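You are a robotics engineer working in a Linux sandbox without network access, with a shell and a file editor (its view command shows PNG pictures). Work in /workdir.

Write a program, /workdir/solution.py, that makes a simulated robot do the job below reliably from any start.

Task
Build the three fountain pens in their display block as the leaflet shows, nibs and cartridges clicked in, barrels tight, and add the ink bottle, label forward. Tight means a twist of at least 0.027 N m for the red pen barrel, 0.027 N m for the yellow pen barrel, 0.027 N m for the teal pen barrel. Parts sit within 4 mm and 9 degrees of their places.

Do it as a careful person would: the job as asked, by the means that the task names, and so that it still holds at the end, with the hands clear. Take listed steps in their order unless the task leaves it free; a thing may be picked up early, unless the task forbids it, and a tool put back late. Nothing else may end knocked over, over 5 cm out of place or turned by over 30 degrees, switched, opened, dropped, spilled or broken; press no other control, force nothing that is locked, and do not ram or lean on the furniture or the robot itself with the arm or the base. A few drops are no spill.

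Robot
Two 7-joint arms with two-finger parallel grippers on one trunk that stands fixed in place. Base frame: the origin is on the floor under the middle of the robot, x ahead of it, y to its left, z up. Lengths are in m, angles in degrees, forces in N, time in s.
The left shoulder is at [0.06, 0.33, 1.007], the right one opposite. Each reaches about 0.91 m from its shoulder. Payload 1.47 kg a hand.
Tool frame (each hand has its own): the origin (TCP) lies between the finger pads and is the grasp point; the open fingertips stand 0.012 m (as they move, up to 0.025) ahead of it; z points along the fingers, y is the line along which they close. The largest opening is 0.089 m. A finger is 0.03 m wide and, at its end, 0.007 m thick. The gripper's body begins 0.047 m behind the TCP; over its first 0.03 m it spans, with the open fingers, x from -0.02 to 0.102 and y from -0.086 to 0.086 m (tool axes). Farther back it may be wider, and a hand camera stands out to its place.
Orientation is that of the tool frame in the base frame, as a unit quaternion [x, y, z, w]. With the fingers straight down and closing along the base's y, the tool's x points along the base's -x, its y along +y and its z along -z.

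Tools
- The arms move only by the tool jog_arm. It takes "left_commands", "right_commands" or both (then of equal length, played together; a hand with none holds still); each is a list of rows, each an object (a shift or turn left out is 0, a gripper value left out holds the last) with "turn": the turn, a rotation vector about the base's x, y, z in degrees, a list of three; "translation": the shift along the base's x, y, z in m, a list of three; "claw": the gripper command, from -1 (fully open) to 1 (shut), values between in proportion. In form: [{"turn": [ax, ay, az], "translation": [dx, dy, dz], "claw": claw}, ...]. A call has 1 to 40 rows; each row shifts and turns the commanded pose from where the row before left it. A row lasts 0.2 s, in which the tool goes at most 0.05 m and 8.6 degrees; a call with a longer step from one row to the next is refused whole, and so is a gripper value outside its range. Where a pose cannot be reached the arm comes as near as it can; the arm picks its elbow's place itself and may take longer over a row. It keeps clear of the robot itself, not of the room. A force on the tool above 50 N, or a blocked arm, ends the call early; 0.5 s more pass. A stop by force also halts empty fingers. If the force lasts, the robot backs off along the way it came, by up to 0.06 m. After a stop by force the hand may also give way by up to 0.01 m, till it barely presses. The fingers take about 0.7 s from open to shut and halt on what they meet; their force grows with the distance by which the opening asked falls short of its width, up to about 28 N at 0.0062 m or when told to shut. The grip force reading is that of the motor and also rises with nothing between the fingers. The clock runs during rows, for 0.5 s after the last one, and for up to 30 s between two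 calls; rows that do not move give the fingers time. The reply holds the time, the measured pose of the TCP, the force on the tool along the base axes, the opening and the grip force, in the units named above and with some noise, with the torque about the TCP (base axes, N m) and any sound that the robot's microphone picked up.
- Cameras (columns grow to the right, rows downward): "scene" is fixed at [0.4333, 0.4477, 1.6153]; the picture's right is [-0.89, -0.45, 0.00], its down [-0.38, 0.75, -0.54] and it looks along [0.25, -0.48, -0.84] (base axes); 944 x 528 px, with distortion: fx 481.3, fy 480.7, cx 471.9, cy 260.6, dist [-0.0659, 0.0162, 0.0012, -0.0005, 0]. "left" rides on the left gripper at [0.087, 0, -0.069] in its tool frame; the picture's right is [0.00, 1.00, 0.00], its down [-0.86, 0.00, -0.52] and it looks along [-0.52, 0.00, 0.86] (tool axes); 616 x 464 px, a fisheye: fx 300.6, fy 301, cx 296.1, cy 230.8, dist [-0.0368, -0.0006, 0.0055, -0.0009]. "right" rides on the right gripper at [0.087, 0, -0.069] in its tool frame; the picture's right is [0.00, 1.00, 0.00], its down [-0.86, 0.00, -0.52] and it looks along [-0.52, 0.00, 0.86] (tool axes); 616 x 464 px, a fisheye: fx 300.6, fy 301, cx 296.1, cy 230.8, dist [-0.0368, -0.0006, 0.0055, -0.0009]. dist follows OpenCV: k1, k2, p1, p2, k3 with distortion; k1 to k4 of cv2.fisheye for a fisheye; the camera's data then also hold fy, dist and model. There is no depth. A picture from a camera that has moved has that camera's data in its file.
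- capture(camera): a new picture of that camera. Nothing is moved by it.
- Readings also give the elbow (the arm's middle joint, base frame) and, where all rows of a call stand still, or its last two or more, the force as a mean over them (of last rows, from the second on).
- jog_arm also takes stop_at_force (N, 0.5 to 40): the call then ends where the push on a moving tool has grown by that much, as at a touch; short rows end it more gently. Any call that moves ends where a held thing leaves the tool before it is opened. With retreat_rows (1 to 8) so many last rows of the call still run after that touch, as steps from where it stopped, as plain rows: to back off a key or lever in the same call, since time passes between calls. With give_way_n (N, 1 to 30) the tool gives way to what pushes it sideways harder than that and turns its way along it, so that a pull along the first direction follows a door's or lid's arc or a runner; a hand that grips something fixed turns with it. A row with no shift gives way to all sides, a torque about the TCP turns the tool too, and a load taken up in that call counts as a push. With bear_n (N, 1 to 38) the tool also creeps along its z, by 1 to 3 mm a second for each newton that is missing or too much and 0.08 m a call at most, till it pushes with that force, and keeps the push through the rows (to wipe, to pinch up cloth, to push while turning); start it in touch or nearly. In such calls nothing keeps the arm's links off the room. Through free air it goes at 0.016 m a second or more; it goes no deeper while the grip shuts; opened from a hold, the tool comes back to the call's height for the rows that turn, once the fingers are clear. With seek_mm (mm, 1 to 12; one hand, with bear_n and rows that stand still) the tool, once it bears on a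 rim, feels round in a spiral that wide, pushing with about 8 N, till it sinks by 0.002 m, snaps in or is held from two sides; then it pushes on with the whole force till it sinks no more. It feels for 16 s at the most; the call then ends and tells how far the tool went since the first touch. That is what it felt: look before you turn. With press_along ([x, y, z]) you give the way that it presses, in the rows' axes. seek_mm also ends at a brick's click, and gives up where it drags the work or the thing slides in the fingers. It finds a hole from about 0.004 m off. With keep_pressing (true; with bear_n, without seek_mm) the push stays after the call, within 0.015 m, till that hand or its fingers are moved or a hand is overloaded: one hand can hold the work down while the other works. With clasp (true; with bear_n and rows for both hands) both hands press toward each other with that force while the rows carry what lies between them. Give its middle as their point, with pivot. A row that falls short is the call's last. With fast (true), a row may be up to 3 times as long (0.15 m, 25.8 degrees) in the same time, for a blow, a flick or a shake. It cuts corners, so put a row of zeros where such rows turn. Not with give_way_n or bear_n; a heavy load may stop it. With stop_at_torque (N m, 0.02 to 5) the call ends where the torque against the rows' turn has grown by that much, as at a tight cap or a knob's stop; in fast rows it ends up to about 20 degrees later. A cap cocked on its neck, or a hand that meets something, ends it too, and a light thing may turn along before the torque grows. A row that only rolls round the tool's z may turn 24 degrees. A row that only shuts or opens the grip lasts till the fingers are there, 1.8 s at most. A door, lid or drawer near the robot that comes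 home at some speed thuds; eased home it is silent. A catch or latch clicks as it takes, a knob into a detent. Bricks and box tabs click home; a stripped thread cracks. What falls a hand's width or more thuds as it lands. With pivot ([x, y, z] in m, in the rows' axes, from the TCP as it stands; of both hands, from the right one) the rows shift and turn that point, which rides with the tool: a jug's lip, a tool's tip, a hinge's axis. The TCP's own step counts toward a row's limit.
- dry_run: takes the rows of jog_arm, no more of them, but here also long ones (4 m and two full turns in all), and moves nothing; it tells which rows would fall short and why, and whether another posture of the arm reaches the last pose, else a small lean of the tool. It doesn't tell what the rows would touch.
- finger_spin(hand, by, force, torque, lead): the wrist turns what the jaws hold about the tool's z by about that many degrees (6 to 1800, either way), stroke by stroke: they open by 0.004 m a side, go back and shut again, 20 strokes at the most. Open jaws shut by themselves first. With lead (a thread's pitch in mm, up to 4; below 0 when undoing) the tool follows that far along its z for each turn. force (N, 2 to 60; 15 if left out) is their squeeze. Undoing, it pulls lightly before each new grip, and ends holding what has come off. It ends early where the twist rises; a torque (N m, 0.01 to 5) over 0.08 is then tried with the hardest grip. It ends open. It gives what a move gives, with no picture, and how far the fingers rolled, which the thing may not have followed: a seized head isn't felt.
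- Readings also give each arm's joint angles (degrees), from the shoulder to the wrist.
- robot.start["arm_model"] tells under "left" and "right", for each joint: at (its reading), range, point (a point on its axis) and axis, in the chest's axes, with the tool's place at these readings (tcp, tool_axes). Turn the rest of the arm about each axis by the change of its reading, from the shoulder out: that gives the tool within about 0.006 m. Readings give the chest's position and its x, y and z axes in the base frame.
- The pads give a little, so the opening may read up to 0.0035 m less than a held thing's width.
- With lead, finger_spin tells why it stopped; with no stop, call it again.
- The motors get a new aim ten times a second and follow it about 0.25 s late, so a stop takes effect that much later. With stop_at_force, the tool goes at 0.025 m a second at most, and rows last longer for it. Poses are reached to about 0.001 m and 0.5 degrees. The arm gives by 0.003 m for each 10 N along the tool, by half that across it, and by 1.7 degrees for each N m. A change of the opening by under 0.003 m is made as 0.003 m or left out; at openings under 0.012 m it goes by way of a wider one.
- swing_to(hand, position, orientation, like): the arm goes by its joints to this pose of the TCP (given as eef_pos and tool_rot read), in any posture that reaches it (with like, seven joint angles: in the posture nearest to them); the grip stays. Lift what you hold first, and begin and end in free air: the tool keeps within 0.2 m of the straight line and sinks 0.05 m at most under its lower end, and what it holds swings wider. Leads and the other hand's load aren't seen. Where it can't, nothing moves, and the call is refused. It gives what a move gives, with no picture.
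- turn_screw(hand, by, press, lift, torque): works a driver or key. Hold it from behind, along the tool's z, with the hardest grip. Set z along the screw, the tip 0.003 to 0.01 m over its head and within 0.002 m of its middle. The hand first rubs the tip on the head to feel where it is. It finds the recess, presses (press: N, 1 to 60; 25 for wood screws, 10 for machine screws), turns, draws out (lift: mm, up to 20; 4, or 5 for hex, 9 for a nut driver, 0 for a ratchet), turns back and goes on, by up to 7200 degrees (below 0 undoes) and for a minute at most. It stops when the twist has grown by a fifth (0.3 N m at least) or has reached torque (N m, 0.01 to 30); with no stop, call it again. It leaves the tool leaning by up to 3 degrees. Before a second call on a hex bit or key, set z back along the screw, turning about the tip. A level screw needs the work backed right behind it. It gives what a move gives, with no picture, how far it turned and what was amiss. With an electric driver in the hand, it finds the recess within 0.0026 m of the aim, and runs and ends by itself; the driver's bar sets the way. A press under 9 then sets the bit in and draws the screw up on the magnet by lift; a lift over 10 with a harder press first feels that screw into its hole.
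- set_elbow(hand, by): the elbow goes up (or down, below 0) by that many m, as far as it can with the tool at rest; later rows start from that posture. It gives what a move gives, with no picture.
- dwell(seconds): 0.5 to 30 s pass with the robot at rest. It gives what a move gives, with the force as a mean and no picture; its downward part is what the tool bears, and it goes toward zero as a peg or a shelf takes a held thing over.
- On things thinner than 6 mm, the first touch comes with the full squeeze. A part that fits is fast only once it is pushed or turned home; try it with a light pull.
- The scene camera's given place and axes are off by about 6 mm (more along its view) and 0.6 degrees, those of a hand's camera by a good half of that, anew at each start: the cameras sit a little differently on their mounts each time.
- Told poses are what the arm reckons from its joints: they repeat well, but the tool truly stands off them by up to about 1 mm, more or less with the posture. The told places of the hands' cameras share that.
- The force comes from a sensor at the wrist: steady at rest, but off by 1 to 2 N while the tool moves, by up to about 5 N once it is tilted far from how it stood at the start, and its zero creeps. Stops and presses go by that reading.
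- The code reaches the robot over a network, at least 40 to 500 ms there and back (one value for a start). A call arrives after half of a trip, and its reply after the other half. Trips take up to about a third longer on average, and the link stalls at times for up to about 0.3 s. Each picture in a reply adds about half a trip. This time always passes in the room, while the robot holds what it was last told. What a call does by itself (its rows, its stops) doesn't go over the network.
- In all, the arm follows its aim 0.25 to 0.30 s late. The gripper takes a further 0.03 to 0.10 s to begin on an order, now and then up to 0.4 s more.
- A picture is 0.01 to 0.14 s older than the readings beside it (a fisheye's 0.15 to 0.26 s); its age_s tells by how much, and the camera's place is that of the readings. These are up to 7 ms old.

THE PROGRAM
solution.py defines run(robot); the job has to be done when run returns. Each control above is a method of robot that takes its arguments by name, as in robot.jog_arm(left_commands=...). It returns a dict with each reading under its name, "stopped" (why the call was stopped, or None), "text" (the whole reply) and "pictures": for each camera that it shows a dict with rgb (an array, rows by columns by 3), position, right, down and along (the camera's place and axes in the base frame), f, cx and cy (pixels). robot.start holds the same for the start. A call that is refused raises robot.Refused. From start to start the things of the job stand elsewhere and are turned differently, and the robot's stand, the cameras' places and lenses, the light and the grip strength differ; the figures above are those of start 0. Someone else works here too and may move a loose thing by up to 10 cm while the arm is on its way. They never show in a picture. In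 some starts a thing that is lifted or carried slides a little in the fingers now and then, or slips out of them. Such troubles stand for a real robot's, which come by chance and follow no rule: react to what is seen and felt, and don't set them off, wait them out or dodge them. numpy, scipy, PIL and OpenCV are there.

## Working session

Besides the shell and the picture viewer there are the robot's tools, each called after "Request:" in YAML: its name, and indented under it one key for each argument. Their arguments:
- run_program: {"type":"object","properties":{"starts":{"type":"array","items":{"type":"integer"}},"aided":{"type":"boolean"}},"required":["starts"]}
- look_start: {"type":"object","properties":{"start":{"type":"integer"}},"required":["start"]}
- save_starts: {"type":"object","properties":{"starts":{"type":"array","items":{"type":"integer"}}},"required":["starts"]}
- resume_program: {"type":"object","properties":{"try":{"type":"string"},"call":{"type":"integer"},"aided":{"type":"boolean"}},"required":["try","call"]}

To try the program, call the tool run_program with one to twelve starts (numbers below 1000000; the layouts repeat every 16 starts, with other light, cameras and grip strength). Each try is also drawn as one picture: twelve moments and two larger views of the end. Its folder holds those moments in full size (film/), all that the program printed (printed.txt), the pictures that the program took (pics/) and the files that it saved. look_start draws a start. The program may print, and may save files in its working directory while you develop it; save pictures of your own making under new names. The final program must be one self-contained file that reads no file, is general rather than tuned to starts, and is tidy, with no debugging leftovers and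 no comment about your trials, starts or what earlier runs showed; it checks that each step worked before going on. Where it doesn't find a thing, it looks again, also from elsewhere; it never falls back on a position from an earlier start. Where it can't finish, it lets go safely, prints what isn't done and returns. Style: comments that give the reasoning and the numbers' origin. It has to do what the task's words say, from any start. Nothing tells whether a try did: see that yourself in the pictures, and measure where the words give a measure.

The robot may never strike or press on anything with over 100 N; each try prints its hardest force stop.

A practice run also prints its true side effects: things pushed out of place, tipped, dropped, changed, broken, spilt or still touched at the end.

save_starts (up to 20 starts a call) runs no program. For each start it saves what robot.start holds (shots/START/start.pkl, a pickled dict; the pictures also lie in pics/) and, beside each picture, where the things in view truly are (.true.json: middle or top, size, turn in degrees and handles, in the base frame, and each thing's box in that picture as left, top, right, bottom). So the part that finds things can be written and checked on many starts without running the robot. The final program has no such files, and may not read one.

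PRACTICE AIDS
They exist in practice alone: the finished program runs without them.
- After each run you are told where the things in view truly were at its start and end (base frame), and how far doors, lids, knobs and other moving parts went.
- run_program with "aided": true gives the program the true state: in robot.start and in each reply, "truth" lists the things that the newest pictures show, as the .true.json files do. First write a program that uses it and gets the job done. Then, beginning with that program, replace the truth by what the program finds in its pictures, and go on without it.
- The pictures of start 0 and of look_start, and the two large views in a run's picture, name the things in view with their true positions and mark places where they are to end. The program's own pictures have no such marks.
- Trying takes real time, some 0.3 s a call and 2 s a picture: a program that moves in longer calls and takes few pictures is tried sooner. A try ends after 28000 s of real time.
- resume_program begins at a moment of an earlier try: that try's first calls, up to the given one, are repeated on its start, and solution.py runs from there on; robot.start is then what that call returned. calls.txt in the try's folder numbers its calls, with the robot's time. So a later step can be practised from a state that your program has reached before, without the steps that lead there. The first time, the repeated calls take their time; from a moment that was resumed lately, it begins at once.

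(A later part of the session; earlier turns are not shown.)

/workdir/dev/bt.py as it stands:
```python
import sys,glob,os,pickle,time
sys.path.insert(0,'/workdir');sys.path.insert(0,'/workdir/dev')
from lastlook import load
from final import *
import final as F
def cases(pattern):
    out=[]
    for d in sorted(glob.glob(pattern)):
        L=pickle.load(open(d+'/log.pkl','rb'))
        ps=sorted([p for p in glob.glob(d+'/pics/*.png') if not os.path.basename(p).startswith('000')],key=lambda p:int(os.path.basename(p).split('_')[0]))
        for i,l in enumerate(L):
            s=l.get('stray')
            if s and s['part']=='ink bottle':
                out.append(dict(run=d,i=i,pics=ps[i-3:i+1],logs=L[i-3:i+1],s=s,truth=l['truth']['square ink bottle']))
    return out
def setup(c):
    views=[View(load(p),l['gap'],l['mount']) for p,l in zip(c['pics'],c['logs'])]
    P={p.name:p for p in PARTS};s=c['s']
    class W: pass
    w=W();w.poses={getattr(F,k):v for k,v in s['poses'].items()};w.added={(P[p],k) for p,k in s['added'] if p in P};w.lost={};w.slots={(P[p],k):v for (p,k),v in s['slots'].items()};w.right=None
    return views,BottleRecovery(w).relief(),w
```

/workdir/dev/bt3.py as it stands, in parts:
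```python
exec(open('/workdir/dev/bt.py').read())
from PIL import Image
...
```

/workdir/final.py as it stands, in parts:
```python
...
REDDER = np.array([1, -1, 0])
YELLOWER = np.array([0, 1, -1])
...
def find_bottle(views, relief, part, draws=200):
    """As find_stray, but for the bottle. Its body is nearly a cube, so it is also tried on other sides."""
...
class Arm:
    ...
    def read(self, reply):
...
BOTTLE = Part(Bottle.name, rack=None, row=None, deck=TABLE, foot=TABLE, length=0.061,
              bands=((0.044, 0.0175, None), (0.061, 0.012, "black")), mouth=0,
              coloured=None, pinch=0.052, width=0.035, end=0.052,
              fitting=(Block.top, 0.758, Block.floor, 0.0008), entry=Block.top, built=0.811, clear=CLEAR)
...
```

View /tmp/a.png

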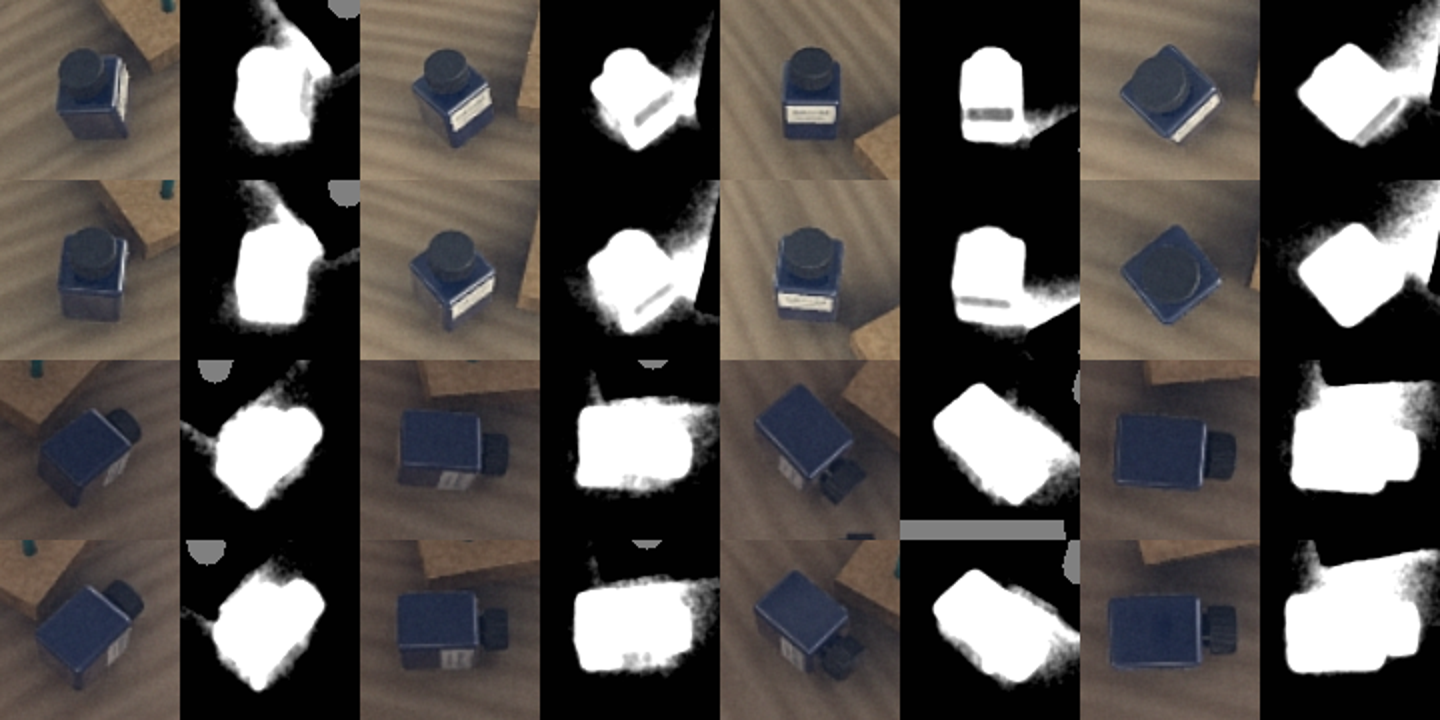

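```bash
cd /workdir && cat > dev/bt4.py <<'E'
exec(open('/workdir/dev/bt.py').read())
from multiprocessing import Pool
import collections
C=cases('runs/07[5-9]_start*')
def near(c):
    l=c['logs'][3];p=l['p'];return np.linalg.norm(np.array(c['truth']['centre'][:2])-p[:2]-0.0)<0.17 and c['s']['result'][2]>0.5 and np.linalg.norm(c['s']['result'][0][:2]-c['truth']['centre'][:2])<0.05
G=collections.OrderedDict()
for c in C:
    if near(c): G.setdefault((c['run'],tuple(c['truth']['centre'])),[]).append(c)
C=[c for g in G.values() for c in g[:2]]
def variant(th,wd):
    def blueness(view):
        view, blue = copy(view), np.log(view.rgb) @ (-YELLOWER - REDDER)
        view.rgb = np.nan_to_num(np.clip((blue - np.nanmedian(blue) - th) / wd, -1, 1));return view
    return blueness
_cs=F.coloured_spots
F.coloured_spots=lambda v,r,w,size,count:_cs(v,r,w,size,1)
V=eval(sys.argv[1])
def one(c):
    views,relief,w=setup(c);t=c['truth'];out='%s %3d T%4d %2d'%(c['run'][7:].replace('start',''),c['i'],t['yaw'],t['tilt'])
    for v in V:
        F.blueness=variant(*v);sc,m,ax=F.find_bottle(views,relief,BOTTLE);tl=np.degrees(np.arccos(ax[2]))
        out+=' | %.2f e%d %s t%d'%(sc,1000*np.linalg.norm(m-t['centre']),'a%d'%np.degrees(np.arctan2(ax[1],ax[0])) if tl>10 else '',tl)
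    return out
with Pool(2) as p: print('\n'.join(p.map(one,C)))
E
OMP_NUM_THREADS=1 timeout 570 python3 dev/bt4.py '[(0.2,0.15),(0.22,0.25),(0.27,0.2)]'
```

```text
5_1  22 T -88  0 | 0.64 e2  t2 | 0.58 e2  t0 | 0.53 e2  t2
5_1  38 T -88  0 | 0.64 e1  t1 | 0.58 e1  t0 | 0.52 e1  t3
5_1  55 T -74 58 | 0.82 e3 a-147 t55 | 0.79 e5 a-146 t53 | 0.75 e4 a-146 t51
5_1  63 T -74 58 | 0.79 e3 a-145 t53 | 0.76 e5 a-142 t54 | 0.71 e5 a-143 t53
5_1 103 T  13 90 | 0.91 e1 a-79 t89 | 0.85 e1 a-79 t90 | 0.80 e1 a-79 t89
5_1 119 T  13 90 | 0.89 e0 a-78 t90 | 0.84 e1 a-78 t90 | 0.79 e0 a-79 t89
5_1 143 T 104  0 | 0.64 e1  t2 | 0.59 e1  t0 | 0.54 e2  t1
5_1 159 T 104  0 | 0.57 e2  t0 | 0.52 e1  t0 | 0.48 e3  t1
5_2  23 T-162 90 | 0.92 e0 a149 t90 | 0.88 e1 a150 t88 | 0.83 e2 a150 t89
5_2  27 T-162 90 | 0.93 e1 a151 t89 | 0.87 e1 a150 t89 | 0.84 e2 a151 t90
5_2  75 T-165  0 | 0.60 e1  t3 | 0.56 e2  t0 | 0.50 e2  t2
5_2  91 T-165  0 | 0.63 e1  t1 | 0.58 e2  t1 | 0.54 e3  t0
5_2 111 T  94  0 | 0.62 e1  t1 | 0.56 e1  t1 | 0.51 e2  t2
5_2 127 T  94  0 | 0.56 e0  t1 | 0.53 e0  t0 | 0.47 e1  t3
5_3  22 T -69  0 | 0.58 e1  t0 | 0.53 e1  t1 | 0.46 e1  t4
5_3  30 T -69  0 | 0.58 e2  t1 | 0.53 e1  t2 | 0.46 e2  t3
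5_3  86 T-176  0 | 0.54 e2  t0 | 0.51 e2  t0 | 0.46 e1  t0
5_4  23 T -62  0 | 0.62 e1  t0 | 0.58 e2  t0 | 0.53 e1  t2
5_4  27 T -62  0 | 0.62 e1  t1 | 0.55 e2  t2 | 0.50 e1  t2
6_1  22 T -63  0 | 0.59 e4 a-70 t14 | 0.56 e4 a-72 t15 | 0.53 e4 a-88 t11
6_1  26 T -31  0 | 0.60 e1  t0 | 0.55 e2  t2 | 0.49 e2  t3
6_1  35 T -32  0 | 0.61 e1  t2 | 0.56 e2  t1 | 0.39 e8 a69 t179
6_1  39 T -32  0 | 0.63 e1  t0 | 0.59 e2  t0 | 0.56 e1  t2
6_1  43 T -83  0 | 0.60 e1  t2 | 0.56 e1  t1 | 0.49 e2  t1
6_1  52 T  72 90 | 0.89 e2 a92 t89 | 0.85 e1 a90 t89 | 0.82 e1 a89 t89
6_1  56 T  72 90 | 0.93 e2 a92 t91 | 0.89 e2 a89 t90 | 0.85 e2 a91 t89
6_1  60 T -84 90 | 0.92 e1 a-83 t90 | 0.86 e1 a-85 t90 | 0.81 e2 a-87 t90
6_1  64 T-165  0 | 0.61 e0  t2 | 0.56 e0  t2 | 0.51 e2  t0
6_2  23 T -73 90 | 0.80 e0 a-164 t89 | 0.76 e2 a-162 t90 | 0.72 e0 a-164 t89
6_2  27 T -73 90 | 0.92 e2 a-164 t89 | 0.86 e1 a-162 t90 | 0.81 e2 a-165 t91
6_2  31 T   6 90 | 0.87 e2 a-86 t90 | 0.82 e2 a-85 t91 | 0.77 e3 a-86 t89
6_2  35 T 103  0 | 0.62 e1  t2 | 0.56 e2  t0 | 0.51 e2  t2
6_2  46 T -42 90 | 0.94 e2 a-133 t91 | 0.89 e1 a-132 t89 | 0.85 e2 a-133 t89
6_2  50 T  -1 90 | 0.92 e1 a-91 t89 | 0.87 e1 a-90 t89 | 0.84 e2 a-91 t89
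6_2  54 T 104  0 | 0.62 e1  t0 | 0.57 e2  t0 | 0.51 e2  t2
6_5  25 T 153 72 | 0.65 e1 a-116 t75 | 0.61 e2 a-117 t76 | 0.52 e1 a-115 t78
6_5  29 T 153 72 | 0.62 e1 a-114 t79 | 0.52 e8 a85 t100 | 0.48 e1 a-117 t77
6_5  33 T-177 90 | 0.63 e2 a-89 t89 | 0.58 e0 a-91 t90 | 0.48 e2 a-86 t90
6_5  37 T -76  0 | 0.59 e1  t0 | 0.55 e1  t0 | 0.48 e2  t2
6_5  46 T  91 90 | 0.91 e1 a-94 t89 | 0.85 e0 a-96 t88 | 0.82 e0 a-96 t89
6_5  50 T  91 90 | 0.92 e1 a-95 t89 | 0.88 e1 a-93 t90 | 0.84 e1 a-95 t89
6_5  54 T  14  0 | 0.63 e1  t1 | 0.58 e1  t0 | 0.52 e3  t1
6_6  22 T  29 90 | 0.84 e5 a-147 t90 | 0.80 e4 a-147 t89 | 0.75 e5 a-147 t91
6_6  26 T  29 90 | 0.98 e4 a-150 t90 | 0.92 e4 a-147 t90 | 0.86 e4 a-147 t90
6_6  30 T  97 90 | 0.89 e2 a-83 t90 | 0.85 e2 a-84 t89 | 0.80 e2 a-80 t89
6_6  37 T  96 90 | 0.88 e1 a-82 t89 | 0.84 e1 a-84 t89 | 0.79 e2 a-85 t89
6_6  41 T  96 90 | 0.89 e3 a-84 t89 | 0.84 e2 a-83 t90 | 0.79 e2 a-84 t90
6_6  45 T  14  0 | 0.61 e1  t2 | 0.56 e1  t0 | 0.51 e2  t3
6_6  55 T 102 90 | 0.89 e4 a-80 t90 | 0.84 e5 a-86 t87 | 0.82 e2 a-79 t90
6_6  59 T 102 90 | 0.89 e4 a-82 t87 | 0.86 e4 a-83 t88 | 0.82 e3 a-81 t87
6_6  84 T -87 90 | 0.92 e1 a95 t88 | 0.86 e1 a95 t90 | 0.82 e1 a96 t88
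6_6  88 T  13  0 | 0.61 e1  t0 | 0.57 e1  t0 | 0.52 e2  t2
```

```bash
cd /workdir && cat src/b2_stray.py
```

```text
# ---------------------------------------------------------------- seeing a part that has got away

# The paints against the table, as (lighter, redder, yellower). Lightness goes with the light and
# with glints, so it counts for less than the tints.
PAINTS = {"red": (0, 0.57, -0.17), "yellow": (0.3, 0.09, 0.55), "teal": (0, -0.78, -0.12),
          "gold": (0, 0.05, 0.22), "white": (0.54, -0.07, -0.05), "black": (-0.47, -0.22, -0.27)}
PAINT_AXES, PAINT_WEIGHTS = np.array([LIGHTER, REDDER, YELLOWER]).T, np.array([0.35, 1, 1])


class Relief:
    """How high the things on the table stand, on a grid: their tops, and the floors of their holes."""
    cell, origin = 0.002, np.array([0.2, -0.8])

    def __init__(self, poses):
        self.grid = self.origin + self.cell * np.indices((450, 800)).transpose(1, 2, 0)
        # The leaflet and the furniture beside the table are not looked at; they count as walls.
        self.tops = np.where((self.grid[..., 0] > 0.93) | (abs(self.grid[..., 1]) > 0.6), 2.0, TABLE)
        for thing, pose in poses.items():
            right, back = ((self.grid - pose[:2]) @ heading(pose[2] + turn)[:2] for turn in (-90, 0))
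            for behind, top in thing.tops:
                inside = (abs(right) < thing.size[0] / 2) & (back > -thing.size[1] / 2) & (back < behind)
                self.tops[inside] = np.maximum(self.tops[inside], top)
        self.floors, self.posts = self.tops.copy(), []

    def add(self, point, radius, hole=False):
        """Add an upright part that has its top at this point, or a hole that has its floor there."""
        inside = np.linalg.norm(self.grid - point[:2], axis=2) < radius
        self.floors[inside] = point[2]
        if not hole:
            self.tops[inside] = point[2]
            self.posts.append(point)

    def without_posts(self, view):
        """The view with the upright parts blanked out, since they look like the one that is sought."""
        view, blank = copy(view), np.zeros(view.rgb.shape[:2])
        for top in self.posts:
            for point in np.linspace(at(top, 0.765), top - 0.003 * UP, 30):
                radius = 0.011 * view.lens["f"] / np.linalg.norm(point - view.position())
                cv2.circle(blank, view.pixels(point).astype(int), int(radius), np.nan, cv2.FILLED)
        view.rgb = view.rgb + blank[..., None].astype(np.float32)
        return view

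    def above(self, points, floors=False):
        cells = np.clip((points[..., :2] - self.origin) / self.cell + 0.5, 0, np.subtract(self.tops.shape, 1))
        heights = self.floors if floors else self.tops
        return points[..., 2] - heights[cells[..., 0].astype(int), cells[..., 1].astype(int)]


@cache
def sketches(part, colour, count=400, margin=0.004):
    """How a part looks from 0, 10, ... 180 degrees off its axis: points on it and in a margin round
    it, as (along the axis from its middle, toward the eye, sideways), and their paints."""
    ends, radii, names = map(np.array, zip(*part.bands))
    shaded = 0.3 * np.array(PAINTS[colour]) + (-1, -0.15, -0.25)
    paints = np.array([*(PAINTS[name or colour] for name in names), shaded, (0, 0, 0)]) * PAINT_WEIGHTS
    half, reach = part.length / 2, part.length / 2 + 0.01
    # Rays are cast through evenly scattered spots, each to where it meets the part or comes nearest.
    spots = (2 * Halton(2, seed=0).random(30 * count) - 1) * reach
    up, side = spots[abs(spots[:, 1]) < radii.max() + margin].T[..., None]
    depth, results = np.arange(reach, -reach, -0.0005), []
    for angle in np.radians(range(0, 181, 10)):
        along, near = up * np.sin(angle) + depth * np.cos(angle), depth * np.sin(angle) - up * np.cos(angle)
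        band, radius = np.searchsorted(ends[:-1], along + half), np.hypot(near, side)
        outside = np.maximum(np.maximum(radius - radii[band], abs(along) - half), 0)
        mouth = (part.mouth * along > half - 0.001) & (radius < 0.78 * radii[band])
        met = np.arange(len(up)), outside.argmin(1)
        paint = paints[np.select([outside > 0, mouth], [-1, -2], band)[met]]
        results.append(np.c_[along[met], near[met], side, paint][outside[met] < margin][:count])
    return np.array(results)


def centred(paints, shows):
    """The paints that show, less their mean."""
    mean = (shows * paints).sum(1, keepdims=True) / (shows.sum(1, keepdims=True) + 1e-9)
    return shows * (paints - mean)


def likeness(views, relief, part, colour, middles, axes, count):
    """For rows of middles and axes, how well the views correlate with so many points of the sketches
    of a part that lies so; 1 at best."""
    score = 0
    for view in views:
        eye = unit(view.position() - middles)
        side = unit(np.cross(axes, eye))
        angles = np.degrees(np.arccos((axes * eye).sum(1)))
        sketch = sketches(part, colour)[(angles / 10).round().astype(int), :count]
        points = middles[:, None] + sketch[..., :3] @ np.stack([axes, np.cross(side, axes), side], 1)
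        seen = np.log(view.colours(view.pixels(points))) @ PAINT_AXES * PAINT_WEIGHTS
        # What is down a hole does not show.
        heights = relief.above(middles[:, None] + sketch[..., :1] * axes[:, None])
        shows = np.isfinite(seen[..., :1]) & (heights[..., None] > -0.002)
        seen, expected = centred(np.nan_to_num(seen), shows), centred(sketch[..., 3:], shows)
        # The floors keep faint patterns, and small scraps of the sketch, from counting in full.
        floor = sketch[..., 3:].var(1).sum(1) * count
        score += (seen * expected).sum((1, 2)) / np.sqrt(((seen ** 2).sum((1, 2)) + 0.1 * floor)
                                                         * ((expected ** 2).sum((1, 2)) + 0.1 * floor))
    return score / len(views)


def misfit(relief, part, middles, axes):
    """How far a part that lies so is sunk into the things, or floats over them."""
    ends, radii, _ = zip(*part.bands)
    along = np.linspace(0, part.length, 12)
    sag = np.array(radii)[np.searchsorted(ends[:-1], along)] * np.hypot(axes[:, :1], axes[:, 1:2])
    keel = middles[:, None] + (along - part.length / 2)[:, None] * axes[:, None] - sag[..., None] * UP
    return np.maximum(relief.above(keel).min(1), -relief.above(keel, floors=True).min(1))


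def coloured_spots(views, relief, weights, size, count):
    """The places over the table, outside the known things, at which all views show most of a patch
    of this tint that is less than so many pixels wide."""
    grid = np.mgrid[0.5:0.92:0.004, -0.6:0.6:0.004, TABLE + 0.005:0.88:0.006].reshape(3, -1).T
    grid = grid[relief.above(grid) > 0]
    votes = np.zeros(len(grid))
    for view in views:
        tint = np.log(view.rgb) @ weights
        tint = np.nan_to_num(tint, nan=np.nanmedian(tint))
        patches = cv2.morphologyEx(tint, cv2.MORPH_TOPHAT, np.ones((size, size)))
        patches *= np.isfinite(view.rgb[..., 0])
        column, row = np.clip(view.pixels(grid).round().astype(int), 0, np.subtract(tint.shape[::-1], 1)).T
        votes += np.clip(patches[row, column], 0, 1) ** 0.5
    for _ in range(count):
        spot = grid[votes.argmax()]
        votes[np.linalg.norm(grid - spot, axis=1) < 0.03] = 0
        yield spot


def find_stray(views, relief, part, colour, homes):
    """The likeness, the middle and the axis (from foot to top) of a part that may lie any way.
    Random poses through each coloured spot are drawn, then ever nearer ones round the best.
    The pens are blanked out for that, so it is also tried upright with its middle at the homes."""
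    random, blanked = np.random.default_rng(0), [relief.without_posts(view) for view in views]

    def refine(views, middles, axes, spreads, count):
        for spread in spreads:
            draws = max(len(middles), 300)
            middles = random.normal(np.resize(middles, (draws, 3)), spread)
            axes = unit(random.normal(np.resize(axes, (draws, 3)), 3 * spread / part.length))
            scores = (likeness(views, relief, part, colour, middles, axes, count)
                      - 30 * np.maximum(misfit(relief, part, middles, axes) - 0.001 - spread, 0))
            order = scores.argsort()[::-1][:15]
            middles, axes = middles[order], axes[order]
        return scores.max(), middles[0], axes[0]

    rough, fine, results = 0.003 * 0.8 ** np.arange(5), 0.002 * 0.75 ** np.arange(7), []
    for spot in coloured_spots(blanked, relief, PEN_TINTS[colour], size=35, count=6):
        # Most parts come to rest level or upright.
        spreads = np.repeat([[1, 1, 0.05], [1, 1, 1], [0.03, 0.03, 1]], 1000, 0)
        axes = unit(random.normal(scale=spreads))
        middles = spot + random.uniform(-0.4, 0.4, (len(axes), 1)) * part.length * axes
        results.append(refine(blanked, middles, axes, rough, 60))
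    # The ends look much alike, so the likeliest poses are tried both ways round.
    results.sort(key=lambda result: -result[0])
    results = [refine(blanked, middle, way * axis, fine, 400)
               for (_, middle, axis), way in product(results[:2], (1, -1))]
    for home in homes:
        score, middle, axis = refine(views, home, UP, fine, 400)
        if np.linalg.norm((middle - home)[:2]) < 0.005:
            results.append((score + 0.04, middle, axis))  # in a near tie, this is the likelier way
    return max(results, key=lambda result: result[0])


# The bottle's body, its cap and a margin round both as boxes, each by two corners, from the body's middle.
BOTTLE_BOXES = np.array([[(-17.5, -17.5, -22), (17.5, 17.5, 22)], [(-10.5, -10.5, 22), (10.5, 10.5, 39)],
                         [(-25, -25, -30), (25, 25, 45)]]) / 1000


def blueness(view):
    """The view with, for its colours, 1 where it may show the bottle and -1 where not. Shadows are up
    to 0.12 bluer than the table; glass and label are 0.15 to 0.9 bluer."""
    view, blue = copy(view), np.log(view.rgb) @ (-YELLOWER - REDDER)
    view.rgb = np.nan_to_num(np.clip((blue - np.nanmedian(blue) - 0.13) / 0.08, -1, 1))
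    return view


def bottle_likeness(views, relief, middles, turns, cell=0.004):
    """For rows of poses close together, how much blue a bottle that lies so would cover, less the blue
    in its margin; 1 for the 0.0022 square metres that it covers on average."""
    spot, turns, score = middles.mean(0), turns.as_matrix(), 0
    grid = np.mgrid[-0.05:0.05:cell, -0.05:0.05:cell].reshape(2, -1).T
    for view in views:
        eye = view.position()
        across = unit(np.cross(spot - eye, heading(90)))
        points = spot + grid[np.hypot(*grid.T) < 0.05] @ [across, unit(np.cross(spot - eye, across))]
        rays, blue = unit(points - eye), np.nan_to_num(view.colours(view.pixels(points[None]))[0])
        # A ray meets a box if it is between each pair of its opposite sides at once.
        sides = (BOTTLE_BOXES[:, :, None, None] - (eye - middles)[:, None] @ turns) / (rays @ turns)
        enters = sides.min(1).max(-1)
        meets = enters < sides.max(1).min(-1)
        depth = np.where(meets, enters, 9)[:2].min(0)  # 9 m on, a ray is under the table
        covers = relief.above(eye + depth[..., None] * rays) > 0
        score += covers @ blue - (meets[2] & ~covers) @ np.maximum(blue, 0)
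    return score / len(views) * cell ** 2 / 0.0022


def find_bottle(views, relief, part, draws=200):
    """As find_stray, but for the bottle. Its body is nearly a cube, so it is also tried on other sides."""
    random, results = np.random.default_rng(0), []
    views = [relief.without_posts(view) for view in views]
    blue = [blueness(view) for view in views]
    flips = Rotation.concatenate([Rotation.create_group("O"), Rotation.identity(36)])
    for spot in coloured_spots(views, relief, Bottle.tint, size=75, count=3):
        bodies, turns = spot[None], Rotation.random(draws, random)
        for spread in 0.008 * 0.87 ** np.arange(18):
            bodies = random.normal(np.resize(bodies, (draws, 3)), spread)
            turns = (turns[np.arange(draws) % len(turns)] * flips[random.integers(len(flips), size=draws)]
                     * Rotation.from_rotvec(random.normal(0, spread / 0.025, (draws, 3))))
            axes = turns.apply(UP)
            middles = bodies + 0.0085 * axes
            slant = abs(axes[:, 2]) * np.hypot(*axes.T[:2])  # it mostly comes to rest level or upright
            scores = (bottle_likeness(blue, relief, bodies, turns) - 0.2 * slant
                      - 30 * np.maximum(misfit(relief, part, middles, axes) - 0.002 - spread, 0))
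            order = scores.argsort()[::-1][:12]
            bodies, turns = bodies[order], turns[order]
        results.append((scores.max(), middles[order[0]], axes[order[0]]))
    return max(results, key=lambda result: result[0])


def shows_clip(view, foot, colour):
    """Whether an upright cap's clip faces the eye. Only within some 22 degrees of that is it a stripe
    with the cap's paint on both sides."""
    x, y, _ = view.position() - foot
    toward, across = np.degrees(np.arctan2(y, x)), np.arange(-0.014, 0.0141, 0.0005)
    spots = (np.linspace(at(foot, 0.78), at(foot, 0.793), 14)[:, None] + 0.009 * heading(toward)
             + across[:, None] * heading(toward + 90))
    # The gold mirrors the block, so the stripe is brown; it dulls the paint by a quarter or more.
    contrast = (np.array(PAINTS[colour]) - (0, 0.2, 0.3)) * (0, 1, 1)
    paint = np.log(view.colours(view.pixels(spots))).mean(0) @ PAINT_AXES @ contrast
    paint = np.maximum(paint - paint[[0, -1]].max(), 0)
    filled = np.minimum(np.maximum.accumulate(paint), np.maximum.accumulate(paint[::-1])[::-1])
    return (filled - paint).max() > 0.15 * paint.max()


def stands_straight(view, foot, colour):
    """Whether a finished pen's gold tip is over its socket; the socket's play alone is 0.002 m."""
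    x, y, _ = foot - view.position()
    step = np.subtract(PAINTS["gold"], PAINTS[colour])
    rim = Arc(0.894, 0.0057, PAINT_AXES @ step / (step @ step), range(210, 331, 10))
    tip, support = fit([view], rim, at(foot, np.degrees(np.arctan2(y, x))), (0.004, 0.002, 0.0015))
    return support > 0.5 and np.linalg.norm((tip - foot)[:2]) < 0.0035
```

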